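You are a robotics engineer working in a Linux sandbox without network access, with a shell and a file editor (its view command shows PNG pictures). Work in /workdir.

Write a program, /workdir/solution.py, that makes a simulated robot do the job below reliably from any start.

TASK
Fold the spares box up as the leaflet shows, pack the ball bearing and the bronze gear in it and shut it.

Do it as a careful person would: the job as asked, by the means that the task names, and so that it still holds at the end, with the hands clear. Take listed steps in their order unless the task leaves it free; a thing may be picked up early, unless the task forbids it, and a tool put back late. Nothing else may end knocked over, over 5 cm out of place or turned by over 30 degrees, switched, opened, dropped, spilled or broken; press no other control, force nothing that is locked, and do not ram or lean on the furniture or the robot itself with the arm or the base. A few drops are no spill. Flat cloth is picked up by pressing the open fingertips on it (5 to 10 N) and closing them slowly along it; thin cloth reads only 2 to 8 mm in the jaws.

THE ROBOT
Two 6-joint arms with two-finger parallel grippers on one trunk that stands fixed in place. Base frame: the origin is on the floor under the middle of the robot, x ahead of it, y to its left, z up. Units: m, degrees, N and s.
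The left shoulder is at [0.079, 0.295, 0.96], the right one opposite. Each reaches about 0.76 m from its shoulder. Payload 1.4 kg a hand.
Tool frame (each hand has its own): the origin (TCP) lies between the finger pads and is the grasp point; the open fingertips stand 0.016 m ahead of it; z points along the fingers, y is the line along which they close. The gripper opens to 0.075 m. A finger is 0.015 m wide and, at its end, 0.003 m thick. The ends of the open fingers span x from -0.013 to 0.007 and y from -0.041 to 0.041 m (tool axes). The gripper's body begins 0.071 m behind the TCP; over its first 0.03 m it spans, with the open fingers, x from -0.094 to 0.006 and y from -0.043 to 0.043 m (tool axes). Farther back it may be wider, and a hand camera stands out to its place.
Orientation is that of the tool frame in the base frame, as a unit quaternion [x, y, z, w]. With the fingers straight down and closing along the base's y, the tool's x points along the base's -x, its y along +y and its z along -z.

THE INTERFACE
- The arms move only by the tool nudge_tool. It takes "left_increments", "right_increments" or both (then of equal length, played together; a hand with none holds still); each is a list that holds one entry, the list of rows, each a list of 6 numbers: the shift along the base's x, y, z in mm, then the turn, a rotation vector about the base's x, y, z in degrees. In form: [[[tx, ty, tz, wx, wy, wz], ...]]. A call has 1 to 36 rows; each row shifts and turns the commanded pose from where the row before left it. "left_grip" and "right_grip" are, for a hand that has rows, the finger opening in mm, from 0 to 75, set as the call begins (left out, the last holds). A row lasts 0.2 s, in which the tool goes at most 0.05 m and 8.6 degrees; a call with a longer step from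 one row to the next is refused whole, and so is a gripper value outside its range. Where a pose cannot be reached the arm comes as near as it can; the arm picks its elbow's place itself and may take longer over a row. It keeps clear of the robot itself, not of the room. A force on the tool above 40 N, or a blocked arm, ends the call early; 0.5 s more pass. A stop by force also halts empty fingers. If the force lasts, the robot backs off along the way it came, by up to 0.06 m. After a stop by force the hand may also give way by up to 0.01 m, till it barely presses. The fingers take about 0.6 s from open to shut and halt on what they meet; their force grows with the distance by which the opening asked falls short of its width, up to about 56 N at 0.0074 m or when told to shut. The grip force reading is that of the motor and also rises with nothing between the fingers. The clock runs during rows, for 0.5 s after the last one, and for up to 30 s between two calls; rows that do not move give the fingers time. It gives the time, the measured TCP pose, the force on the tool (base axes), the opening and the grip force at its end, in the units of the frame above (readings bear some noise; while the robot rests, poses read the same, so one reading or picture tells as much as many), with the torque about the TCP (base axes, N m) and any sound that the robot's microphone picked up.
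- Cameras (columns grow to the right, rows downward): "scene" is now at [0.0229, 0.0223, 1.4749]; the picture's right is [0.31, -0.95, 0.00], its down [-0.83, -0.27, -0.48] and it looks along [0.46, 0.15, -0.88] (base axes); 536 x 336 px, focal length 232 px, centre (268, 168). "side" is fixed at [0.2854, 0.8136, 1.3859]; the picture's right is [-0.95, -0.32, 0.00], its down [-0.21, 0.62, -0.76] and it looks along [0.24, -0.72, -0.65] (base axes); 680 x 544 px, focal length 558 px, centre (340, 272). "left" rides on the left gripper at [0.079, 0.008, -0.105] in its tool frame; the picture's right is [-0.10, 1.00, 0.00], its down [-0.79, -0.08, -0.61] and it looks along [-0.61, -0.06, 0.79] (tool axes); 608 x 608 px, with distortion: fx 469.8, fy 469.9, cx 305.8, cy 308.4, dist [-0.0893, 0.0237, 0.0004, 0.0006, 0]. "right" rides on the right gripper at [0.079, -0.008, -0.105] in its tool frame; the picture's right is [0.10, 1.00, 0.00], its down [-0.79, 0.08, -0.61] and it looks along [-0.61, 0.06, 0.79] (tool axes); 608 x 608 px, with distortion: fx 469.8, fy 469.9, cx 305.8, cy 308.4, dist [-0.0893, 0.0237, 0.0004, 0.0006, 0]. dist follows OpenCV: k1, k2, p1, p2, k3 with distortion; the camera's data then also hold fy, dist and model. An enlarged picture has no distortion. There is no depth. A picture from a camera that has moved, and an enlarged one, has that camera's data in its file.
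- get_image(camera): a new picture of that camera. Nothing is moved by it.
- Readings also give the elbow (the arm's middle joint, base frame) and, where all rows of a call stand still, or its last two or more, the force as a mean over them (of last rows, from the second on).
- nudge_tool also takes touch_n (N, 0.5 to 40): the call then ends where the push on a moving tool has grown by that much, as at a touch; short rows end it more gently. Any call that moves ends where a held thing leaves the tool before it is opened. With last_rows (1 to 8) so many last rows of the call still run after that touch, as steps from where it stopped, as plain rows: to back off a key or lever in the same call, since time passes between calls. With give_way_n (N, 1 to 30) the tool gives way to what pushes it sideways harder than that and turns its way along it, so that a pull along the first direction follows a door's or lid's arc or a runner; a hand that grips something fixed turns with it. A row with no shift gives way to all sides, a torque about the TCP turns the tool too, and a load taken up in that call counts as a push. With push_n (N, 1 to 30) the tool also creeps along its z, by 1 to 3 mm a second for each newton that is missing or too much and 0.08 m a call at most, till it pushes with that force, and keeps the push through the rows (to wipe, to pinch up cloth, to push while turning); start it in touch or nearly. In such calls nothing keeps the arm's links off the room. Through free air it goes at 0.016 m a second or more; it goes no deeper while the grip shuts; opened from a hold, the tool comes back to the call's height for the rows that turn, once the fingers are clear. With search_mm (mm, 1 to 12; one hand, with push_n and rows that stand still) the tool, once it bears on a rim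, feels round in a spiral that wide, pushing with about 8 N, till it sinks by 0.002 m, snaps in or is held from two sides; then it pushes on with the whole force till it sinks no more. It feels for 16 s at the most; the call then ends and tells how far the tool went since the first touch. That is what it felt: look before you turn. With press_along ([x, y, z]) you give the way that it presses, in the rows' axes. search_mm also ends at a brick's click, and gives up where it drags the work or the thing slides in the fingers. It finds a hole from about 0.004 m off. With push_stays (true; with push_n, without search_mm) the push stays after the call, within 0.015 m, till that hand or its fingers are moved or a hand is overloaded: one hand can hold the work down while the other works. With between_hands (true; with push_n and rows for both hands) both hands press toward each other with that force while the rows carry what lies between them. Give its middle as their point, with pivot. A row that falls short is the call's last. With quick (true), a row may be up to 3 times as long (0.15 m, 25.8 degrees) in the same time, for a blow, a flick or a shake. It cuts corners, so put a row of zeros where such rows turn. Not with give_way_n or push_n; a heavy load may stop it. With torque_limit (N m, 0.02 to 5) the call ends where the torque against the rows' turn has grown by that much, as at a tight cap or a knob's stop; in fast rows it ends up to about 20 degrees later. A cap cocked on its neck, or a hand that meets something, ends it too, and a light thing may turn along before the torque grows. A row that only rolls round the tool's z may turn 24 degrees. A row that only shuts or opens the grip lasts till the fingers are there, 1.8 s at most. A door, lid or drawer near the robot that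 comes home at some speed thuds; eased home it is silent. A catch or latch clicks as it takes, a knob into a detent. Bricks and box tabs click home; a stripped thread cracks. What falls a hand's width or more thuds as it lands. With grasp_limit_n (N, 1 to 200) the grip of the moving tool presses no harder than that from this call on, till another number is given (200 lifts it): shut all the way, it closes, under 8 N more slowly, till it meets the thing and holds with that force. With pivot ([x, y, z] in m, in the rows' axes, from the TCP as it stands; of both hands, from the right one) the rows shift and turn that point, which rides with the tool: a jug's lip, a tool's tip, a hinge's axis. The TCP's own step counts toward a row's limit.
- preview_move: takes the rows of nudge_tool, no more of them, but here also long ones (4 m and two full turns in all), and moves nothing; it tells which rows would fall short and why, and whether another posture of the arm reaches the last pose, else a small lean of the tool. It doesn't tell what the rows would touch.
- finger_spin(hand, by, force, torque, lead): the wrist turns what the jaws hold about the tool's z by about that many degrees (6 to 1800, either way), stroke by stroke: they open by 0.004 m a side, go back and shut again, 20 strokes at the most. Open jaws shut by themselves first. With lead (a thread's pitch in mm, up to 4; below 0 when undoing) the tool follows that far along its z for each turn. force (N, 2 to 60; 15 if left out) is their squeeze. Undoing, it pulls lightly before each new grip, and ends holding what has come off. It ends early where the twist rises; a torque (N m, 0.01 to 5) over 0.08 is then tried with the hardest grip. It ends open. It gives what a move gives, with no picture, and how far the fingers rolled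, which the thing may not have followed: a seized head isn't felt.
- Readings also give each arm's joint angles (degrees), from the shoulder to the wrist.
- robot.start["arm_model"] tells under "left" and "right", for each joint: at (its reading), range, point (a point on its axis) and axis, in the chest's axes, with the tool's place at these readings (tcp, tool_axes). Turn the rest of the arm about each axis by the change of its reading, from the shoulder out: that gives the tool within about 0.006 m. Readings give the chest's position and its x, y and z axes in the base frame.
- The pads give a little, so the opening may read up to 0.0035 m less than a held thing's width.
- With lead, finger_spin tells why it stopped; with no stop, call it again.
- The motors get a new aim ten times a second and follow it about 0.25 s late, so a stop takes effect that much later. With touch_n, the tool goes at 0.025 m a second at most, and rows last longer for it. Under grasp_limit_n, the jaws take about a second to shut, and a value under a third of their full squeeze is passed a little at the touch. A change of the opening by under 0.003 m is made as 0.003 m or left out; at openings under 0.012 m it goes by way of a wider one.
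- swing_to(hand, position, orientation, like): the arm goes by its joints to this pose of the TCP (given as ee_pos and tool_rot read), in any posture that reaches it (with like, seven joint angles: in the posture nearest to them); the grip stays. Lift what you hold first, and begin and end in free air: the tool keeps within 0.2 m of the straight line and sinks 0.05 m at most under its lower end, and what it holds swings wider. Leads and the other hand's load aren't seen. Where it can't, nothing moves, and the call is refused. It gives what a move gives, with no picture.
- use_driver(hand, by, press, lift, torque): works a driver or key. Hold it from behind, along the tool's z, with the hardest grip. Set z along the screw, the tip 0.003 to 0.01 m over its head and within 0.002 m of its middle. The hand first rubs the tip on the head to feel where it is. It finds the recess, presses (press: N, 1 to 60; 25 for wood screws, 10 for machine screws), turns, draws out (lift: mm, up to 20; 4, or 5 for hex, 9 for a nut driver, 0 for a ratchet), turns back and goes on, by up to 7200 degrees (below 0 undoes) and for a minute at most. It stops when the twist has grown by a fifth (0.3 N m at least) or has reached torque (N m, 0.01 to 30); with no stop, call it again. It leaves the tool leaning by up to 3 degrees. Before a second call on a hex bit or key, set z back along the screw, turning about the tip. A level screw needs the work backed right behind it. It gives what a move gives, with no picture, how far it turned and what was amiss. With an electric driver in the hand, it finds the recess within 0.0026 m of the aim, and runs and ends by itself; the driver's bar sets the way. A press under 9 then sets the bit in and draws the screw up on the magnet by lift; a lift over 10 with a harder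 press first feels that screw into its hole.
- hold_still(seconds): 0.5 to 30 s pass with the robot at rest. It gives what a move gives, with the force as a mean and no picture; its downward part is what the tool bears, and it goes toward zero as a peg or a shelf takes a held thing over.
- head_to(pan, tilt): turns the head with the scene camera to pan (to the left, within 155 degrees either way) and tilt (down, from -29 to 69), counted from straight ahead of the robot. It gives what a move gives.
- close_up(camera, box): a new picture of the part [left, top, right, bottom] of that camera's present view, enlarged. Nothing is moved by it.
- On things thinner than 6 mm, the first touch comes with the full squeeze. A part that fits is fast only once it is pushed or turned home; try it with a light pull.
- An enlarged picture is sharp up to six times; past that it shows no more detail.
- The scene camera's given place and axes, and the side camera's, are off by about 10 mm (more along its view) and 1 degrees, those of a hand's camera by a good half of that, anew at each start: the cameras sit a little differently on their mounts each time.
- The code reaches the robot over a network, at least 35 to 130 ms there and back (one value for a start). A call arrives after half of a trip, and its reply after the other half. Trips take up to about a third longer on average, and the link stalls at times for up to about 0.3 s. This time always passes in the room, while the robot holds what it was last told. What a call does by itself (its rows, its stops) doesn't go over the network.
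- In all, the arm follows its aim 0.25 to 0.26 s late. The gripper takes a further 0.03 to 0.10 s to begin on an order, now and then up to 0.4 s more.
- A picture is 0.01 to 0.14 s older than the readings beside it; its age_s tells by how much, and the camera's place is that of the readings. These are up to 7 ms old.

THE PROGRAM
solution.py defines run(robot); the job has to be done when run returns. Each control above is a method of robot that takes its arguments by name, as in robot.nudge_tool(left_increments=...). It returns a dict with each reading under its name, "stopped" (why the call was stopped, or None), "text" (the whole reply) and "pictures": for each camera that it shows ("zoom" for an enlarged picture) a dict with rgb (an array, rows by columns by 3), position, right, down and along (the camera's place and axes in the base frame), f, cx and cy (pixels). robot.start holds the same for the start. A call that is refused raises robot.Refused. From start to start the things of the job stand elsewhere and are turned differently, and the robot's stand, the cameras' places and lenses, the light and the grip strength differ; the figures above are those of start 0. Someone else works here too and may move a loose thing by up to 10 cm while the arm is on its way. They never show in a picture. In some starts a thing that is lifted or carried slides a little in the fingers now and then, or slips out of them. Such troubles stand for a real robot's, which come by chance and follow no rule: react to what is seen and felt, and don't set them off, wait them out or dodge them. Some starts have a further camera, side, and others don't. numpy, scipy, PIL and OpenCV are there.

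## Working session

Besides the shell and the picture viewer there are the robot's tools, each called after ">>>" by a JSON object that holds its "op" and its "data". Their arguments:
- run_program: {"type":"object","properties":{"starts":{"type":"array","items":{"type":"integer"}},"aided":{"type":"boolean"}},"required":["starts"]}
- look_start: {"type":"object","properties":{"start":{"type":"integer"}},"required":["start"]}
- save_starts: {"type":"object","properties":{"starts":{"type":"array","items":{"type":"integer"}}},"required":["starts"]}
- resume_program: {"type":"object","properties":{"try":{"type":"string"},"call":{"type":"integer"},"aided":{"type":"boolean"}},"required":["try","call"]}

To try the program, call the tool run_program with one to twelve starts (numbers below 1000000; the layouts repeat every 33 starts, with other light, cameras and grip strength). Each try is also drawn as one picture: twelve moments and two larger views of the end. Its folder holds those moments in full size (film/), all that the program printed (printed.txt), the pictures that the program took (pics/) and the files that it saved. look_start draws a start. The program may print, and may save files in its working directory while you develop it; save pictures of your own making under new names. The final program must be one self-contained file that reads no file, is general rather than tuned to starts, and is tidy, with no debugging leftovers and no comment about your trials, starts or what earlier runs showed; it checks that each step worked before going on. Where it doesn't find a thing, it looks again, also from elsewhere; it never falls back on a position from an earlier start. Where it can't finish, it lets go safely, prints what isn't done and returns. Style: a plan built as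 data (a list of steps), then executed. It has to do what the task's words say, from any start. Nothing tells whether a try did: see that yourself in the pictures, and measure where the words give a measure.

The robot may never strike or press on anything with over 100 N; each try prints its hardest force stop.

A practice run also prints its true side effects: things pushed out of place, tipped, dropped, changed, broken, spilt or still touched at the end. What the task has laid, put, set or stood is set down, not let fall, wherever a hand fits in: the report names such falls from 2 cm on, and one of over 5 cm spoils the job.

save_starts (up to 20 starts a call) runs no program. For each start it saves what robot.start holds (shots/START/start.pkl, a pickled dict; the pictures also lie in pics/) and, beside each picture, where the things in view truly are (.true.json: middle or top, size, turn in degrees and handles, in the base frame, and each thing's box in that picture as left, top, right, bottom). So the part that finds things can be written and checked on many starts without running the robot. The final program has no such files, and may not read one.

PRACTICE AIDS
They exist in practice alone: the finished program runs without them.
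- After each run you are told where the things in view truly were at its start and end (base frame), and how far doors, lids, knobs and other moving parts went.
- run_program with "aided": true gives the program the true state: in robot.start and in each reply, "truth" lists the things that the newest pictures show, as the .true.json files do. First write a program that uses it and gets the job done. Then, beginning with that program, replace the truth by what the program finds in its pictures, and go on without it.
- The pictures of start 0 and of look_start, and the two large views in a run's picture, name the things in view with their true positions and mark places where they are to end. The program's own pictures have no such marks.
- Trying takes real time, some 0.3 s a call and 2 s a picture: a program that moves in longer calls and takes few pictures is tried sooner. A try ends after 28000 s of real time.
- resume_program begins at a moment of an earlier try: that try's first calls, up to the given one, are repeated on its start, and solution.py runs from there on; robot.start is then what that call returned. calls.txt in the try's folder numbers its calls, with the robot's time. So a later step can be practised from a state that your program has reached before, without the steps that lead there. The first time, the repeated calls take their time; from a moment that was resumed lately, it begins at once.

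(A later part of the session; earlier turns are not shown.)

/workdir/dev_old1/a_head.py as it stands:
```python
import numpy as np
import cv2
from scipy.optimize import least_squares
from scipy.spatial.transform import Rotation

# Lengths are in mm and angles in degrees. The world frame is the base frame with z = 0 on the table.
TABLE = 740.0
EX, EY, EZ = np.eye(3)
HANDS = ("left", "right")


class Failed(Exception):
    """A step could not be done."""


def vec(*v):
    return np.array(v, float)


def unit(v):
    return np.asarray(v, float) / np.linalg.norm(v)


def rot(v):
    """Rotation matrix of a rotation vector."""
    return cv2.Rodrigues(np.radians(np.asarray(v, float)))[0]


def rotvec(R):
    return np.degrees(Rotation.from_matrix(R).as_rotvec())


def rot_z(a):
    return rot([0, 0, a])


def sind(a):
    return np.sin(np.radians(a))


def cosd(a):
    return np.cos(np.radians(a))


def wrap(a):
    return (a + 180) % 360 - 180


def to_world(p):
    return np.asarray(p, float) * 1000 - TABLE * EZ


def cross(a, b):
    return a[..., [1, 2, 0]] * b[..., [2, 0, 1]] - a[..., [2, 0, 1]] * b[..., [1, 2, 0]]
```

```bash
cd /workdir; ls; ls dev; wc -l dev/*.py; cat env.sh mk.sh
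```

```text
L
M
__pycache__
an1.py
an10.py
an11.py
an12.py
an13.py
an14.py
an15.py
an16.py
an17.py
an18.py
an2.py
an20.py
an21.py
an22.py
an23.py
an24.py
an25.py
an26.py
an27.py
an28.py
an29.py
an3.py
an30.py
an4.py
an5.py
an6.py
an7.py
an8.py
an9.py
calib.pkl
dev
dev_old1
dev_old2
env.sh
mk.sh
mont.py
off.py
pics
plot.py
runs
shots
solution.py
spheres.pkl
start0
top.py
a_head.py
b_arm.py
base.py
c_view.py
d_rig.py
e1.py
e2.py
e3.py
e4.py
e5.py
e6.py
e7.py
e_box.py
f1.py
f2.py
f3.py
f4.py
f5.py
f6.py
f7.py
f8.py
f_plan.py
g1.py
g2.py
g3.py
g4.py
g5.py
g_ops.py
h1.py
h10.py
h2.py
h3.py
h4.py
h5.py
h6.py
h7.py
h8.py
h9.py
vis0.py
x_dbg.py
    78 dev/a_head.py
   218 dev/b_arm.py
    71 dev/base.py
   126 dev/c_view.py
   167 dev/d_rig.py
    17 dev/e1.py
    11 dev/e2.py
    16 dev/e3.py
    19 dev/e4.py
    12 dev/e5.py
    15 dev/e6.py
    22 dev/e7.py
    95 dev/e_box.py
    16 dev/f1.py
    17 dev/f2.py
    27 dev/f3.py
    20 dev/f4.py
    24 dev/f5.py
    40 dev/f6.py
    14 dev/f7.py
    28 dev/f8.py
   108 dev/f_plan.py
    27 dev/g1.py
    12 dev/g2.py
    25 dev/g3.py
    26 dev/g4.py
    13 dev/g5.py
   529 dev/g_ops.py
    62 dev/h1.py
    47 dev/h10.py
    55 dev/h2.py
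     8 dev/h3.py
    54 dev/h4.py
    72 dev/h5.py
    67 dev/h6.py
    76 dev/h7.py
    13 dev/h8.py
     9 dev/h9.py
    57 dev/vis0.py
   128 dev/x_dbg.py
  2441 total
LIB="dev/a_head.py dev/b_arm.py dev/c_view.py dev/d_rig.py dev/e_box.py dev/f_plan.py dev/g_ops.py dev/x_dbg.py"
#!/bin/bash
cd /workdir; cat "$@" > solution.py; python3 -m py_compile solution.py
```

```bash
cd /workdir; cat dev/a_head.py dev/b_arm.py dev/c_view.py
```

```text
import numpy as np
import cv2
from scipy.optimize import least_squares
from scipy.spatial.transform import Rotation

# Lengths are in mm and angles in degrees. The world frame is the base frame with z = 0 on the table.
TABLE = 740.0
EX, EY, EZ = np.eye(3)
HANDS = ("left", "right")


class Failed(Exception):
    """A step could not be done."""


def vec(*v):
    return np.array(v, float)


def vecs(*parts):
    """Vectors from their parts, which may be arrays."""
    return np.stack(np.broadcast_arrays(*parts), -1).astype(float)


def norm(v):
    return np.sqrt(dot(v, v))


def unit(v):
    return v / norm(v)[..., None]


def dot(a, b):
    return (a * b).sum(-1)


def turned(R, v):
    return (R @ v[..., None])[..., 0]


def inverse(R):
    return np.swapaxes(R, -1, -2)


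def rot(v):
    """Rotation matrices of rotation vectors."""
    v = np.radians(v)
    return Rotation.from_rotvec(v.reshape(-1, 3)).as_matrix().reshape(*v.shape, 3)


def rotvec(R):
    return np.degrees(Rotation.from_matrix(R.reshape(-1, 3, 3)).as_rotvec()).reshape(R.shape[:-1])


def rot_z(a):
    return rot(vecs(0, 0, a))


def sind(a):
    return np.sin(np.radians(a))


def cosd(a):
    return np.cos(np.radians(a))


def wrap(a):
    return (a + 180) % 360 - 180


def to_world(p):
    return np.asarray(p, float) * 1000 - TABLE * EZ


def cross(a, b):
    return a[..., [1, 2, 0]] * b[..., [2, 0, 1]] - a[..., [2, 0, 1]] * b[..., [1, 2, 0]]


# ---------------------------------------------------------------- arms

JOINTS = [0, 1, 3, 4, 5, 6]
TIP = vec(0, 0, 16)                    # middle of the fingertips, in the tool frame
WRIST = vec(-44, 0, -182.3)            # where the last two joints' axes meet, from the fingertips
WRIST_LINK = 74.0
MOST_LAG = 95                          # a command much farther from the tool counts as a blocked arm
SENSE = {"left": vec(-1, 1, 1, 1, 1, -1), "right": vec(1, 1, 1, 1, -1, 1)}
MASSES = vec(0, 1.3, 1.0, 0.45, 0.4, 0.7)
# Balls (x, y, z, radius) that stand for the hand's body and camera in the tool's axes, and for the wrist in its own.
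BODY_BALLS = np.array([(x, way * y, z, r) for way in (-1, 1) for x, y, z, r in
                       ((-95, 24, -83, 10), (0, 26, -78, 8), (-74, 40, -106, 8), (-20, 40, -106, 8))]
                      + [(-20, 0, -50, 12), (-44, 0, -105, 36), (-44, 0, -160, 28), (87, 0, -137, 14), (44, 0, -132, 9)], float)
WRIST_BALLS = np.array([(-8, 0, -8, 30), (25, 0, 0, 29), (73, 0, 3, 31), (68, 0, -23, 32), (4, 0, -65, 49)], float)
FOREARM_BALLS = np.array([(55, 26), (148, 27), (225, 45)], float)
RADII = np.r_[BODY_BALLS[:, 3], WRIST_BALLS[:, 3], FOREARM_BALLS[:, 1]]
STIFFNESS = vec(80, 80, 80, 10, 10, 10) * np.pi / 180 * 1000     # N mm per degree
SAG = vec(0, -0.15, -0.2, -0.05, -0.05, -0.08)                    # middle of the band in which friction holds a joint
FRICTION = vec(0.58, 0.48, 0.45, 0.8, 0.93, 0.8)                  # half its width, which grows with the joint's load
FRICTION_PER_LOAD = vec(0, 0.115, 0.1, 0, 0, 0)
LINK_FLEX = 0.1                                                   # share of a joint's yielding that its link adds
PLAY = vec(0.16, 0.04, 0, 0.05, 0.1, 0.12)                        # how far a link trails its motor
# Error model: joint offsets, joint flex under weight, shift and tilt of the shoulder, shift and tilt of the camera.
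ERROR_MEAN = np.r_[[0] * 6, 0, 0, 0.1, 0.6, 1.0, 0.5, 0, 0, 0, 0, -1.2, 0, [0] * 6]
ERROR_SIGMA = np.r_[1, 1, 1, 1.5, 2, 2, 0.01, 0.1, 0.2, 0.4, 0.4, 0.5, 12, 12, 6, 0.4, 0.4, 1.5, 5, 5, 5, 0.7, 0.7, 0.7]


class Arm:
    """Kinematics of one arm, the errors of its readings, and the state of its command."""

    def __init__(self, start, side):
        model = start["arm_model"][side]
        chest = to_world(start["chest position"])
        self.side = side
        self.q0 = np.array(model["at"])[JOINTS]
        self.limits = np.array(model["range"])[JOINTS]
        self.points = np.array(model["point"])[JOINTS] * 1000 + chest
        self.axes = unit(np.array(model["axis"])[JOINTS])
        self.R0 = Rotation.from_matrix(np.array(model["tool_axes"]).T).as_matrix()
        self.tip0 = np.array(model["tcp"]) * 1000 + chest + self.R0 @ TIP
        view = View(start["pictures"][side])
        self.camera = self.R0.T @ (view.p - to_world(start[side + "_ee_pos"])) - TIP, self.R0.T @ view.R
        self.error = ERROR_MEAN.copy()
        self.sightings = []
        self.tips_seen = None
        self.sag = SAG.copy()
        self.slack = np.zeros(6)
        self.q = self.q0.copy()
        self.read(start)
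        self.command = self.q.copy()
        self.wanted = self.q.copy()
        self.offset = np.zeros(6)
        self.trim = np.zeros(6)
        self.give = np.zeros(6)
        self.goal = None
        self.opening = self.gap

    def read(self, reply):
        R = Rotation.from_quat(reply[self.side + "_tool_rot"]).as_matrix()
        self.q = self.invert(self.chain, to_world(reply[self.side + "_ee_pos"]) + R @ TIP, R)[0] - PLAY * self.slack
        self.gap = reply[self.side + "_finger_gap"] * 1000
        self.squeeze = reply[self.side + "_grip_force"]
        self.force = np.array(reply[self.side + "_wrist_force"])

    def chain(self, q):
        """Fingertip place, tool axes, joint axes and joint places for the joint angles q."""
        turns = rot(self.axes * (q - self.q0)[..., None])
        R, t = np.eye(3), np.zeros(3)
        axes, points = np.empty((2, *q.shape, 3))
        for i in range(6):
            axes[..., i, :], points[..., i, :] = R @ self.axes[i], R @ self.points[i] + t
            R = R @ turns[..., i, :, :]
            t = points[..., i, :] - R @ self.points[i]
        return R @ self.tip0 + t, R @ self.R0, axes, points

    def weight_torque(self, q):
        p, R, axes, points = self.chain(q)
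        centres = (points + np.roll(points, -1, -2)) / 2
        centres[..., 4, :], centres[..., 5, :] = points[..., 5, :], p + R @ [-35, 0, -100]
        beyond = np.triu(np.ones((6, 6))) * MASSES
        return dot(cross(beyond @ centres - beyond.sum(1)[:, None] * points, -0.00981 * EZ), axes)

    def true_chain(self, q, error=None, torque=None):
        """As chain, but where the arm truly is when it reads q."""
        e = self.error if error is None else error
        torque = self.weight_torque(q) if torque is None else torque
        p, R, axes, points = self.chain(q + e[:6] + e[6:12] * torque)
        tilt, foot = rot(e[15:18]), self.points[0]
        return ((p - foot) @ tilt.T + foot + e[12:15], tilt @ R, axes @ tilt.T,
                (points - foot) @ tilt.T + foot + e[12:15])

    def pose(self):
        return self.true_chain(self.q)[:2]

    def plane_angles(self, p, R):
        """Joint angles in closed form, but for their zeros. Places in the arm's plane are complex: up + i out."""
        shoulder = self.points[1] - self.points[0]
        upper, fore = norm(np.diff(self.points[1:4], axis=0))
        wrist, fingers = p + R @ WRIST - self.points[0], R[..., 2]
        out = unit(wrist * [1, 1, 0])
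        across = cross(EZ, out)
        pitch = np.arctan2(-dot(fingers, out), -fingers[..., 2]) + np.pi
        span = (wrist[..., 2] - shoulder[2] + 1j * (dot(wrist, out) - norm(shoulder[:2]))
                - WRIST_LINK * np.exp(1j * pitch))
        bend = np.arccos(np.clip((abs(span) ** 2 - upper ** 2 - fore ** 2) / (2 * upper * fore), -1, 1))
        lift = np.angle(span) - np.angle(upper + fore * np.exp(1j * bend))
        pin = cross(across, fingers)
        return np.degrees(vecs(np.arctan2(out[..., 1], out[..., 0]), lift, bend, pitch - lift - bend,
                               np.arcsin(dot(fingers, across)), np.arctan2(-dot(pin, R[..., 1]), dot(pin, R[..., 0]))))

    def invert(self, chain, p, R, rounds=4):
        zeros = self.q0 - SENSE[self.side] * self.plane_angles(self.tip0, self.R0)
        aim_p, aim_R = p, R
        for _ in range(rounds):
            q = zeros + SENSE[self.side] * self.plane_angles(aim_p, aim_R)
            pq, Rq = chain(q)[:2]
            aim_p, aim_R = aim_p + p - pq, R @ inverse(Rq) @ aim_R
        return q, norm(p - pq)

    def margin(self, q):
        """How far a posture is from the joints' limits and from the stretched arm."""
        return np.minimum(np.minimum(q - self.limits[:, 0], self.limits[:, 1] - q).min(-1), q[..., 2] - 22)

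    def solve(self, p, R, rounds=4):
        """Joint readings at which the hand truly has this pose."""
        return self.invert(self.true_chain, p, R, rounds)[0]

    def yielding(self, q, load):
        """How far the joints give way under a load (force, torque)."""
        p, _, axes, points = self.chain(q)
        return (dot(cross(axes, p[..., None, :] - points), load[..., None, :3])
                + dot(axes, load[..., None, 3:])) / STIFFNESS

    def lag(self, q, ahead):
        """How far from the tool's centre a command lies that is so far ahead of the joints."""
        (p0, R0), (p1, R1) = self.chain(q)[:2], self.chain(q + ahead)[:2]
        return norm(p1 - p0 - (R1 - R0) @ TIP)

    def balls(self, q):
        """Centres of the balls that stand for the hand's body, its camera, the wrist and the forearm."""
        p, R, _, points = self.chain(q)
        wrist, bend, elbow = p + R @ WRIST, points[..., 3, :], points[..., 2, :]
        across, link = unit(cross(EZ, wrist - self.points[0])), unit(wrist - bend)
        return np.concatenate([p[..., None, :] + BODY_BALLS[:, :3] @ inverse(R),
                               wrist[..., None, :] + WRIST_BALLS[:, :3] @ np.stack([cross(link, across), across, link], -2),
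                               bend[..., None, :] + FOREARM_BALLS[:, :1] * unit(elbow - bend)[..., None, :]], -2)

    def mount(self, error=None):
        e = self.error if error is None else error
        return self.camera[0] + e[18:21], rot(e[21:24]) @ self.camera[1]

    def camera_pose(self, q, error=None, torque=None):
        p, R = self.true_chain(q, error, torque)[:2]
        offset, turn = self.mount(error)
        return p + R @ offset, R @ turn

    def joints_of(self, view):
        """The joint readings that belong to a picture of this arm's camera."""
        R = view.R @ self.camera[1].T
        return self.invert(self.chain, view.p - R @ self.camera[0], R)[0] - PLAY * self.slack

    def calibrate(self):
        """Fit the error model to the camera poses and fingertips seen so far."""
        torques = [self.weight_torque(q) for q, *_ in self.sightings]
        lever = self.camera[1].T @ -self.camera[0]

        def misses(e):
            out = [(e - ERROR_MEAN) / ERROR_SIGMA]
            for (q, p, R, weight), torque in zip(self.sightings, torques):
                pc, Rc = self.camera_pose(q, e, torque)
                out.append(weight @ np.r_[R.T @ (pc + Rc @ lever - p) - lever, rotvec(R.T @ Rc)])
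            if self.tips_seen is not None:
                view, corners, pixels = self.tips_seen
                offset, turn = self.mount(e)
                out.append((view.pixels((corners - offset) @ turn) - pixels).ravel() / 0.6)
            return np.concatenate(out)

        self.error = least_squares(misses, self.error, x_scale=ERROR_SIGMA, loss="soft_l1", f_scale=2.5, max_nfev=8).x

    def friction(self, q):
        return FRICTION + FRICTION_PER_LOAD * np.abs(self.weight_torque(q))

    def aim(self, q, load):
        """The command that brings the joints on to q through their friction and exerts a load (force, torque)."""
        give = self.yielding(q, load)
        step = q - self.wanted + LINK_FLEX * (give - self.give)
        share = 1 - np.exp(-np.abs(step) / (0.08 if load[2] > -8 else 0.3))
        self.offset += (self.sag + np.sign(step) * self.friction(q) - self.offset) * share
        self.slack += (np.sign(step) - self.slack) * share
        self.wanted, self.give = q, give
        ahead = self.offset + self.trim + give
        return q + ahead * min(1, MOST_LAG / (self.lag(q, ahead) + 1))

    def learn_sag(self):
        """After a free move: learn from how far the moving joints stayed behind their command."""
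        self.offset = self.command - self.q
        surprise = self.offset - self.sag - np.sign(self.slack) * self.friction(self.q)
        self.sag += 0.12 * np.clip(surprise, -0.5, 0.5) * (np.abs(self.slack) > 0.95)
        self.wanted = self.q.copy()

    def correct(self, q):
        """The command that takes up the last small way to q."""
        p, _, axes, points = self.chain(q)
        step = q - self.q
        way = np.sign(step) * (np.linalg.norm(cross(axes, p - points), axis=1) * np.radians(np.abs(step)) > 0.35)
        edge = self.sag + way * (self.friction(q) - 0.08)
        self.offset = self.command - self.q
        self.offset = np.where((edge - self.offset) * way > 0, edge, self.offset)
        self.slack = np.where(way != 0, way, self.slack)
        self.wanted = q
        return self.q + step * np.abs(way) + self.offset

    def row_to(self, command):
        (p0, R0), (p1, R1) = self.chain(self.command)[:2], self.chain(command)[:2]
        self.command = command
        return np.r_[p1 - R1 @ TIP - p0 + R0 @ TIP, rotvec(R1 @ R0.T)]


# ---------------------------------------------------------------- pictures

class View:
    """A picture with its camera: place p and axes R (right, down, along) in the world."""

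    def __init__(self, picture):
        self.rgb = np.asarray(picture["rgb"])
        self.p = to_world(picture["position"])
        self.R = Rotation.from_matrix(np.c_[picture["right"], picture["down"], picture["along"]]).as_matrix()
        self.f = vec(picture["f"], picture.get("fy") or picture["f"])
        self.centre = vec(picture["cx"], picture["cy"])
        self.dist = np.array(picture["dist"] if picture.get("dist") is not None else [0] * 5, float)
        self.smooth = cv2.GaussianBlur(self.rgb.astype(np.float32), (0, 0), 0.7)

    def pixels(self, X):
        """Pixels of points in the camera's frame."""
        depth = np.maximum(X[..., 2], 1)
        x, y = X[..., 0] / depth, X[..., 1] / depth
        k1, k2, p1, p2, _ = self.dist
        r = np.minimum(x * x + y * y, 1.5)
        g = 1 + k1 * r + k2 * r * r
        x, y = x * g + 2 * p1 * x * y + p2 * (r + 2 * x * x), y * g + p1 * (r + 2 * y * y) + 2 * p2 * x * y
        return np.stack([x, y], -1) * self.f + self.centre

    def project(self, P):
        return self.pixels((P - self.p) @ self.R)

    def sample(self, uv, image=None):
        """Colours at these pixels; NaN outside the picture."""
        uv = np.clip(uv - 0.5, -50, 5000).astype(np.float32)
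        return cv2.remap(self.smooth if image is None else image, uv[..., 0], uv[..., 1], cv2.INTER_LINEAR,
                         borderMode=cv2.BORDER_CONSTANT, borderValue=(np.nan,) * 4)


def blueness(rgb):
    return (rgb[..., 2] - rgb[..., 0]) / (rgb.sum(-1) + 30)


# Outline of the flat blank's right half in the box's frame: x to the right side, y toward the lid.
CARD = 3.0
OUTLINE = [[(0, -170.2), (24, -170.2)], [(27, -173.2), (57, -173.2)], [(61, -170.2), (70.6, -170.2), (73.5, -122.5)],
           [(79.9, -90), (79.9, -130.8), (109.5, -130.8), (119.3, -111), (119.3, -74)], [(121.3, -73), (121.3, 73)],
           [(119.3, 74), (119.3, 104.9), (109.3, 124.9), (79.9, 124.9)],
           [(72, 127.6), (81.1, 130.1), (90.1, 137.8), (99.2, 150.4), (108.4, 168), (108.4, 242.7), (72, 256.2)],
           [(66, 264.5), (55.1, 299), (0, 299)]]


def outline_points(step=3.0):
    """Points on the top face's outline, and the direction of the outline at each."""
    points, ways = [], []
    for line in OUTLINE:
        for a, b in zip(np.array(line[:-1]), np.array(line[1:])):
            length, way = np.linalg.norm(b - a), unit(b - a)
            for t in np.linspace(2, length - 2, max(2, int(length / step))):
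                x, y = a + t * way
                points += [(x, y, CARD), (-x, y, CARD)]
                ways += [(way[0], way[1], 0), (way[0], -way[1], 0)]
    return np.array(points), np.array(ways)


def find_edges(view, X, ways, reach):
    """Card-to-table edges near the outline points X (camera frame): pixels, normals, which were found."""
    uv = view.pixels(X)
    along = view.pixels(X + ways) - uv
    normal = np.c_[-along[:, 1], along[:, 0]] / (np.linalg.norm(along, axis=1)[:, None] + 1e-9)
    steps = np.arange(-reach - 6, reach + 6.1, 0.5)
    rgb = view.sample(uv[:, None] + steps[None, :, None] * normal[:, None])
    blue, tint = rgb[..., 2] - rgb[..., 0], blueness(rgb)
    plausible = (tint[:, 6:-18] > 0.08) & (np.minimum(tint[:, 18:-6], tint[:, 24:]) < -0.04)
    drop = np.where(plausible, np.nan_to_num(blue[:, 10:-14] - blue[:, 14:-10]), 0)
    best = np.argmax(drop * (1 - 0.3 * np.abs(steps[12:-12]) / reach), 1)
    rows = np.arange(len(best))
    found = (drop[rows, best] > 10) & (X[:, 2] > 30) & (best > 0) & (best < drop.shape[1] - 1)
    shift = steps[12:-12][best]
    if reach <= 4:
        level = np.nan_to_num(blue - 0.5 * blue[rows, best + 5][:, None])
        away = np.where((level[:, :-1] > 0) & (level[:, 1:] <= 0), np.abs(steps[:-1] - shift[:, None]), 99)
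        k = away.argmin(1)
        found &= away[rows, k] < 3
        shift = steps[k] + 0.5 * level[rows, k] / (level[rows, k] - level[rows, k + 1] + 1e-9)
    return uv + shift[:, None] * normal, normal, found


def locate_camera(view, points, ways, about, reaches=(40, 30, 20, 12, 8, 4, 3, 3)):
    """Move the view's camera till the outline (world frame) lies on the edges. Gives the fit's covariance or None."""
    for reach in reaches:
        target, normal, found = find_edges(view, (points - view.p) @ view.R, ways @ view.R, reach)
        if found.sum() < 40:
            return None
        target, normal = target[found], normal[found]
        sigma = max(reach / 5, 0.5)
        for _ in range(4):
            X = (points[found] - view.p) @ view.R
            uv = view.pixels(X)
            miss = ((target - uv) * normal).sum(1)
            slope = np.stack([((view.pixels(X + 0.01 * e) - uv) * normal).sum(1) * 100 for e in np.eye(3)], 1)
            J = -np.c_[slope, np.radians(cross(X - about, slope))]
            weight = 1 / (sigma ** 2 + miss ** 2)
            H = J.T @ (J * weight[:, None]) + np.diag([1 / 10 ** 2] * 3 + [1 / 3 ** 2] * 3) * (10 if reach > 10 else 1)
            step = np.linalg.solve(H, J.T @ (weight * miss))
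            pivot = view.p + view.R @ (about + step[:3])
            view.R = view.R @ rot(step[3:])
            view.p = pivot - view.R @ about
    close = np.abs(miss) < 1.2
    return np.linalg.inv(H) if close.sum() >= 60 and close.mean() > 0.7 else None


def find_fingertips(views, expected):
    """The two fingertips' ends in pictures of one hand camera: what stays dark while the background changes."""
    bright = np.max([v.smooth.max(2) for v in views], 0)
    tips = []
    for u, v in expected.astype(int):
        patch = cv2.resize(bright[v - 50:v + 70, u - 55:u + 55], None, fx=4, fy=4, interpolation=cv2.INTER_LINEAR)
        finger, ground = np.percentile(patch[-120:], 12), np.percentile(patch[:80], 30)
        count, labels, stats, _ = cv2.connectedComponentsWithStats((patch < (finger + ground) / 2).astype(np.uint8))
        if count < 2:
            return None
        blob = labels == 1 + np.argmax(stats[1:, cv2.CC_STAT_AREA])
        top = np.flatnonzero(blob.sum(1) >= 6)[0]
        columns = np.flatnonzero(blob[min(top + 16, len(blob) - 1)])
        if top == 0 or not 25 < len(columns) < 70:
            return None
        tips.append((u - 55 + (columns.mean() + 0.5) / 4, v - 50 + top / 4))
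    return np.array(tips)
```

```bash
cd /workdir; cat dev/d_rig.py dev/e_box.py dev/f_plan.py
```

```text
# ---------------------------------------------------------------- motion

NO_LOAD = np.zeros(6)
EASE = vec(0.35, 0.1, 0.02, 0)         # what is left of a move's last step after each of its closing rows


def push(force, offset=np.zeros(3)):
    """The load of a force that acts at this offset from the middle of the fingertips."""
    force, offset = np.broadcast_arrays(force, offset)
    return np.concatenate([force, cross(offset, force)], -1)


def hand_axes(fingers, x):
    """Tool axes with the fingers along one direction and the camera's side toward another."""
    z = unit(fingers)
    x = unit(x - z * dot(z, x)[..., None])
    return np.stack(np.broadcast_arrays(x, cross(z, x), z), -1)


def down(heading, lean=(0, 0, 0)):
    """Fingers down, their broad back toward this heading; lean is the angle and way by which the wrist leans over."""
    return rot(np.cross(EZ, lean)) @ rot_z(heading) @ np.diag([-1.0, 1, -1])


class Rig:
    """Moves the hands along true poses, and takes pictures."""

    def __init__(self, robot):
        self.robot = robot
        self.arms = {side: Arm(robot.start, side) for side in HANDS}
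        self.scene = View(robot.start["pictures"]["scene"])
        self.heard = []

    def send(self, commands, grips=None, **options):
        """Play joint commands, given for each hand as lists of equal length."""
        for side, gap in (grips or {}).items():
            self.arms[side].opening = gap
        rows = {side: [] for side in commands}
        for step in zip(*commands.values()):
            starts = [self.arms[side].command for side in commands]
            whole = np.array([self.arms[side].row_to(q) for side, q in zip(commands, step)])
            parts = int(max(np.linalg.norm(whole[:, :3], axis=1).max() / 45, np.linalg.norm(whole[:, 3:], axis=1).max() / 8)) + 1
            for side, q0, q1 in zip(commands, starts, step):
                self.arms[side].command = q0
                rows[side] += [self.arms[side].row_to(q0 + (q1 - q0) * (i + 1) / parts).tolist() for i in range(parts)]
        for first in range(0, len(rows[side]), 36):
            call = {side + "_increments": [part[first:first + 36]] for side, part in rows.items()}
            call.update({side + "_grip": float(gap) for side, gap in (grips or {}).items()})
            reply = self.robot.nudge_tool(**call, **options)
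            self.note(reply)
            for side in commands:
                arm = self.arms[side]; (pc, Rc), (pm, Rm) = arm.chain(arm.command)[:2], arm.chain(arm.q)[:2]
                if DEBUG > 1 and norm(pc - pm) > 40: log('      lag', self.robot.n, side, pc - Rc @ TIP - pm + Rm @ TIP, '%.0f mm %.1f deg' % (norm(pc - Rc @ TIP - pm + Rm @ TIP), norm(rotvec(Rc @ Rm.T))), arm.command - arm.q, arm.force, len(rows[side]))
            short = [line for line in reply["text"].split("\n") if "out of reach" in line]
            if reply["stopped"] or short:
                for side in commands:
                    arm = self.arms[side]
                    arm.command, arm.wanted, arm.offset, arm.goal = arm.q.copy(), arm.q.copy(), np.zeros(6), None
                raise Failed("a move was stopped: " + str(reply["stopped"] or short[0]))

    def note(self, reply):
        for arm in self.arms.values():
            arm.read(reply)
        self.reply = reply

    def move(self, paths, speed=150, grips=None, rest=0, **options):
        """Lead hands through waypoints (place, axes[, force]) together, at this speed in mm/s."""
        commands = {side: [] for side in paths}
        now = {side: self.arms[side].goal or (*self.arms[side].pose(), NO_LOAD) for side in paths}
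        steps = {side: [] for side in paths}
        legs = list(zip(*paths.values()))
        for ways in legs:
            last = ways is legs[-1]
            ways = {side: (*way, NO_LOAD)[:3] for side, way in zip(paths, ways)}
            turns = {side: rotvec(ways[side][1] @ now[side][1].T) for side in paths}
            count = 1 + int(max(max(np.linalg.norm(ways[side][0] - now[side][0]) / (0.2 * speed),
                                    np.linalg.norm(turns[side]) / 7,
                                    np.linalg.norm((ways[side][2] - now[side][2])[:3]) / 4) for side in paths))
            for side in paths:
                (p0, R0, f0), (p1, _, f1) = now[side], ways[side]
                for t in np.r_[np.arange(1, count), count - (EASE if last else EASE[-1:])] / count:
                    q = self.arms[side].solve(p0 + t * (p1 - p0), rot(t * turns[side]) @ R0)
                    if self.arms[side].margin(q) < 1.5:
                        raise Failed(f"the {side} hand cannot reach {np.round(p1)} {np.round(q)}")
                    steps[side].append((q, f0 + t * (f1 - f0)))
            now = ways
        for side in paths:
            arm = self.arms[side]
            commands[side] = [arm.aim(q, force) for q, force in steps[side]]
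            commands[side] += commands[side][-1:] * rest
            arm.goal = now[side]
        self.send(commands, grips, **options)

    def settle(self, *sides, within=1.2):
        """Correct hands that are in free air till they read at their goals."""
        for side in sides:
            self.arms[side].learn_sag()
        for _ in range(6):
            commands = {}
            for side in sides:
                arm = self.arms[side]
                if np.linalg.norm(arm.pose()[0] - arm.goal[0]) > within:
                    q0, q1 = arm.command, arm.correct(arm.solve(*arm.goal[:2]))
                    commands[side] = [q0 + (q1 - q0) * t for t in (0.75, 0.93, 1)]
            if not commands:
                break
            self.send(commands)
        for side in sides:
            arm = self.arms[side]
            arm.wanted, arm.offset = arm.q.copy(), arm.command - arm.q

    def go(self, side, *ways, speed=150, grip=None, within=None, rest=0, **options):
        self.move({side: list(ways)}, speed, None if grip is None else {side: grip}, rest, **options)
        if within:
            self.settle(side, within=within)

    def follow(self, side, ways, speed=60, most=8, **options):
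        """Lead a hand against a resistance, pushing harder where it stays behind, by up to about this many newtons."""
        arm = self.arms[side]
        for way in ways:
            self.go(side, way, speed=speed, **options)
            arm.trim = arm.trim + 0.65 * (arm.wanted - arm.q)
            arm.trim *= min(1, 5 * most / norm(arm.chain(arm.q + arm.trim)[0] - arm.chain(arm.q)[0]))

    def travel(self, goals, grips=None):
        """Take hands through free air to these postures, all joints turning evenly."""
        starts = {side: self.arms[side].wanted for side in goals}
        count = 3 + int(max(np.abs(goals[side] - starts[side]).max() for side in goals) / 6)
        commands = {}
        for side, q in goals.items():
            arm = self.arms[side]
            arm.trim, arm.goal = np.zeros(6), (*arm.true_chain(q)[:2], NO_LOAD)
            commands[side] = [arm.aim(starts[side] + t * (q - starts[side]), NO_LOAD)
                              for t in np.r_[np.arange(1, count), count - EASE] / count]
        self.send(commands, grips)

    def grip(self, side, gap, rows=3, **options):
        self.send({side: [self.arms[side].command] * rows}, {side: gap}, **options)

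    def hand_view(self, side):
        """A picture of a hand's camera, placed where the camera truly is."""
        arm = self.arms[side]
        view = View(self.robot.get_image(camera=side)["pictures"][side])
        view.q = arm.joints_of(view)
        view.p, view.R = arm.camera_pose(view.q)
        return view

    def sight(self, side, view, points, ways):
        """Learn the arm's errors from a picture of a known outline."""
        arm = self.arms[side]
        spread = locate_camera(view, points, ways, arm.camera[1].T @ -arm.camera[0])
        if spread is None:
            return False
        spread = 4 * spread + np.diag([0.7 ** 2] * 3 + [0.2 ** 2] * 3)
        arm.sightings.append((view.q, view.p, view.R, np.linalg.cholesky(np.linalg.inv(spread)).T))
        return True

    def sight_fingertips(self, side, views):
        arm = self.arms[side]
        corners = np.array([[6, way * (arm.gap / 2 + 1.4), 0] for way in (-1, 1)])
        offset, turn = arm.mount()
        pixels = find_fingertips(views, views[0].pixels((corners - offset) @ turn))
        if pixels is not None:
            arm.tips_seen = views[0], corners, pixels
        return pixels is not None


# ---------------------------------------------------------------- the box

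def mirrored(half):
    return half + [(-x, y) for x, y in half[::-1]]


# Panels of the flat blank: parent, a point on the crease, the direction away from the crease, and the outline.
PANELS = {
    "base": (None, (0, 0), (1, 0), mirrored([(76.4, -76.5), (76.4, 76.6)])),
    "front wall": ("base", (0, -76.5), (0, -1), mirrored([(78, -76.5), (78, -121.6)])),
    "wall top": ("front wall", (0, -121.6), (0, -1), mirrored([(73.5, -121.6), (73.5, -128.3)])),
    "inner wall": ("wall top", (0, -128.3), (0, -1), mirrored(
        [(73.2, -128.3), (70.6, -170.2), (60, -170.2), (57, -173.2), (27, -173.2), (24, -170.2)])),
    "back wall": ("base", (0, 76.6), (0, 1), mirrored([(76, 76.6), (76, 121.6)])),
    "lid": ("back wall", (0, 121.6), (0, 1), mirrored([(72, 121.6), (72, 264.5)])),
    "lid flap": ("lid", (0, 264.5), (0, 1), mirrored([(66, 264.5), (55.1, 299)])),
}
for hand, way in (("right", 1), ("left", -1)):
    for name, parent, crease, out, shape in (
            ("side", "base", (76.4, 0), (1, 0), [(76.4, -73.2), (121.3, -73.2), (121.3, 73.2), (76.4, 73.2)]),
            ("front ear", hand + " side", (99.6, -73.2), (0, -1),
             [(79.9, -73.2), (79.9, -130.8), (109.5, -130.8), (119.3, -111), (119.3, -73.2)]),
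            ("back ear", hand + " side", (99.6, 73.2), (0, 1),
             [(79.9, 73.2), (79.9, 124.9), (109.3, 124.9), (119.3, 104.9), (119.3, 73.2)]),
            ("lid wing", "lid", (72, 192), (1, 0),
             [(72, 127.6), (81.1, 130.1), (90.1, 137.8), (99.2, 150.4), (108.4, 168), (108.4, 242.7), (72, 256.2)])):
        PANELS[hand + " " + name] = (parent, (way * crease[0], crease[1]), (way * out[0], out[1]),
                                     [(way * x, y) for x, y in shape])


class Box:
    """Where the box lies, and how far each crease is folded."""

    def __init__(self, centre, yaw, angles=None):
        self.centre, self.yaw = vec(centre[0], centre[1], 0), yaw
        self.angles = {name: 0.0 for name in PANELS} | (angles or {})

    def folded(self, angles):
        return Box(self.centre, self.yaw, self.angles | angles)

    def frame(self, name):
        """R, t that take a panel's points from the flat blank to the world."""
        parent, crease, out, _ = PANELS[name]
        if parent is None:
            return rot_z(self.yaw), self.centre
        R, t = self.frame(parent)
        turn, pivot = rot(self.angles[name] * vec(out[1], -out[0], 0)), vec(*crease, CARD / 2)
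        return R @ turn, t + R @ (pivot - turn @ pivot)

    def at(self, name, *p):
        R, t = self.frame(name)
        return R @ vec(*p) + t

    def crease(self, name):
        """Origin and axes of a crease: away from it in the parent's plane, along it, and out of the parent's inner face."""
        parent, crease, out, _ = PANELS[name]
        R, t = self.frame(parent)
        return R @ vec(*crease, CARD / 2) + t, R @ np.array([[out[0], -out[1], 0], [out[1], out[0], 0], [0, 0, 1.0]])

    def panel(self, name):
        """Origin and axes of a panel: away from its crease, along it, and out of its inner face."""
        origin, axes = self.crease(name)
        return origin, axes @ rot(-self.angles[name] * EY)

    def raised_points(self, names):
        """Points all over those of these panels that stand off the table."""
        points = [np.zeros((0, 3))]
        for name in names:
            R, t = self.frame(name)
            points.append(SURFACES[name] @ R.T + t)
        points = np.concatenate(points)
        return points[points[:, 2] > 2 * CARD]


def surface_points(outline, step=9):
    corners = np.array(outline, float)
    rim = [a + t * (b - a) for a, b in zip(corners, np.roll(corners, -1, 0))
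           for t in np.linspace(0, 1, 1 + int(norm(b - a) / 6), endpoint=False)]
    low, high = corners.min(0), corners.max(0)
    inner = [(x, y) for x in np.arange(low[0] + step, high[0], 1.5 * step) for y in np.arange(low[1] + step, high[1], 1.5 * step)
             if cv2.pointPolygonTest(corners.astype(np.float32), (x, y), True) > 4]
    return np.array([(x, y, CARD / 2) for x, y in rim + inner])


def extent(name):
    """A panel's length from its crease, and its two ends along the crease."""
    _, crease, out, outline = PANELS[name]
    corners = np.array(outline) - crease
    along = corners @ [-out[1], out[0]]
    return (corners @ out).max(), along.min(), along.max()


SURFACES = {name: surface_points(panel[3]) for name, panel in PANELS.items()}


# ---------------------------------------------------------------- choosing how to hold the hands

# A finger by height over its tip: where its sloping edge lies along the tool's x, and how thick it is.
FIN_HEIGHT, FIN_EDGE, FIN_THICK = np.array([(0, -5.5, 2.5), (16, -20, 6), (26, -30, 8), (36, -40, 12), (56, -62, 21), (71, -95, 27)]).T
FIN_FRONT = 6.5
PARKED = {"left": (vec(290, 330, 190), down(0, (-20, 0, 0))), "right": (vec(290, -330, 190), down(0, (-20, 0, 0)))}
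HOLDS = np.array([down(heading, lean * vec(cosd(way), sind(way), 0)) for heading in range(0, 360, 15)
                  for lean in (0, 12, 24, 36, 48) for way in range(0, 360, 30) if lean or not way])


def finger_points(gap=0, step=2):
    """Points along the fingers' edges, from the middle of the fingertips in the tool's axes."""
    h = np.r_[0:30:step, 30:71:5]
    edge, thick = np.interp(h, FIN_HEIGHT, FIN_EDGE), np.interp(h, FIN_HEIGHT, FIN_THICK)
    return np.concatenate([vecs(x, way * (gap / 2 + thick), -h) for x in (FIN_FRONT, edge) for way in (-1, 1)])


def lowest(R, gap=0):
    """The hand's lowest point, from the middle of the fingertips."""
    points = finger_points(gap) @ inverse(R)
    weight = np.exp(points[..., 2].min(-1, keepdims=True) - points[..., 2]) ** 3
    return (points * weight[..., None]).sum(-2) / weight.sum(-1)[..., None]


def finger_distance(X, gap):
    x, y, h = X[..., 0], np.abs(X[..., 1]) - gap / 2, -X[..., 2]
    return np.max([x - FIN_FRONT, 0.74 * (np.interp(h, FIN_HEIGHT, FIN_EDGE) - x),
                   y - np.interp(h, FIN_HEIGHT, FIN_THICK), -y, -h, h - 71], 0)


def body_distance(X):
    return (np.abs(X - [-45, 0, -98]) - [53, 44, 27]).max(-1)


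def distances(a, b):
    a, b = a.astype(np.float32), b.astype(np.float32)
    return np.sqrt(np.maximum(dot(a, a)[..., None] + dot(b, b) - 2 * a @ b.T, 0))


class Ways:
    """Possible paths of one hand, rated: 1 is ample room everywhere, below 0 won't do.

    A path begins and ends in free air. p, R and load run over the paths and their waypoints; gaps and boxes give
    the opening and the box's state at each waypoint; the fingers may touch the panels named in touched."""

    def __init__(self, arm, room, p, R, load, gaps, boxes, touched, merit=1, keep=150):
        count, length = p.shape[:2]
        R, load = np.broadcast_to(R, (count, length, 3, 3)), np.broadcast_to(load, (count, length, 6))
        gaps, merit = np.broadcast_to(gaps, length), np.broadcast_to(merit, count)
        index = np.flatnonzero(merit > 0)
        index = index[arm.margin(arm.solve(p[index, length // 2], R[index, length // 2], 1)) > 0]
        q = arm.solve(p[index], R[index], 2)
        forced = q + arm.yielding(q, load[index])
        marks = [merit[index], (np.minimum(arm.margin(q), arm.margin(forced)).min(1) - 4) / 14,
                 (MOST_LAG - arm.lag(q, forced - q).max(1)) / 15]
        best = np.argsort(-np.min(marks, 0))[:8 * keep]
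        best = best[np.min(marks, 0)[best] > -0.3]
        index, q, forced, marks = index[best], q[best], forced[best], [mark[best] for mark in marks]
        park = arm.solve(*PARKED[arm.side])
        entry = [park + t * (q[:, 0] - park) for t in (0.4, 0.6, 0.8)]
        leaving = [park + t * (q[:, -1] - park) for t in (0.8, 0.6, 0.4)]
        stages = ([(posture, gaps[0], boxes[0], ()) for posture in entry]
                  + [(q[:, k], gaps[k], boxes[k], touched if 0 < k < length - 1 else ()) for k in range(length)]
                  + [(posture, gaps[-1], boxes[-1], ()) for posture in leaving])
        marks.append(np.min([self.clearance(arm, room, *stage) for stage in stages], 0))
        marks = np.minimum(marks, 1.3)
        score = marks.min(0) + 0.1 * marks.mean(0) - 0.1
        best = np.argsort(-score)[:keep]
        self.side, self.index, self.score, self.marks = arm.side, index[best], score[best], marks.T[best]
        self.p, self.R, self.load = p[self.index], R[self.index], load[self.index]
        self.balls = arm.balls(np.concatenate([q, forced[:, 1:-1], np.stack(entry[1:] + leaving[:2], 1)], 1)[best])

    @staticmethod
    def clearance(arm, room, q, gap, box, touched):
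        p, R = arm.true_chain(q)[:2]
        balls = arm.balls(q) + (p - arm.chain(q)[0])[:, None]
        fingers = finger_points(gap)
        marks = [((balls[..., 2] - RADII).min(1) - 6) / 12, (room(balls) - RADII).min(1) / 20,
                 (p[:, 2] + (R[:, 2] @ fingers[fingers[:, 2] < -20].T).min(1) - 4) / 6]
        for names, finger_room in (([n for n in PANELS if n not in touched], 2.5), (touched, -20)):
            points = box.raised_points(names)
            if len(points) and len(p):
                X = (points - p[:, None]).astype(np.float32) @ R.astype(np.float32)
                marks += [(finger_distance(X, gap).min(1) - finger_room) / 6, (body_distance(X).min(1) - 4) / 10,
                          ((distances(balls[:, 10:], points).min(2) - RADII[10:]).min(1) - 8) / 15]
        return np.min(marks, 0)

    def path(self, i):
        return list(zip(self.p[i], self.R[i], self.load[i]))


def best_pair(holder, worker):
    """The best paths of a hand that holds still and one that works: their rating and their numbers."""
    best = -9, 0, 0
    for i in range(len(holder.score)):
        rest = np.flatnonzero(worker.score > best[0])
        if holder.score[i] <= best[0] or not len(rest):
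            break
        length = holder.p.shape[1]
        still = holder.balls[i, [length - 2, 2 * length - 3]].reshape(-1, 3)
        room = distances(worker.balls[rest], still) - np.tile(RADII, 2).astype(np.float32)
        room = ((room.min(3) - RADII).min((1, 2)) - 8) / 20
        score = np.minimum(np.minimum(room, worker.score[rest]), holder.score[i])
        if score.max() > best[0]:
            best = score.max(), i, rest[score.argmax()]
    return best
```

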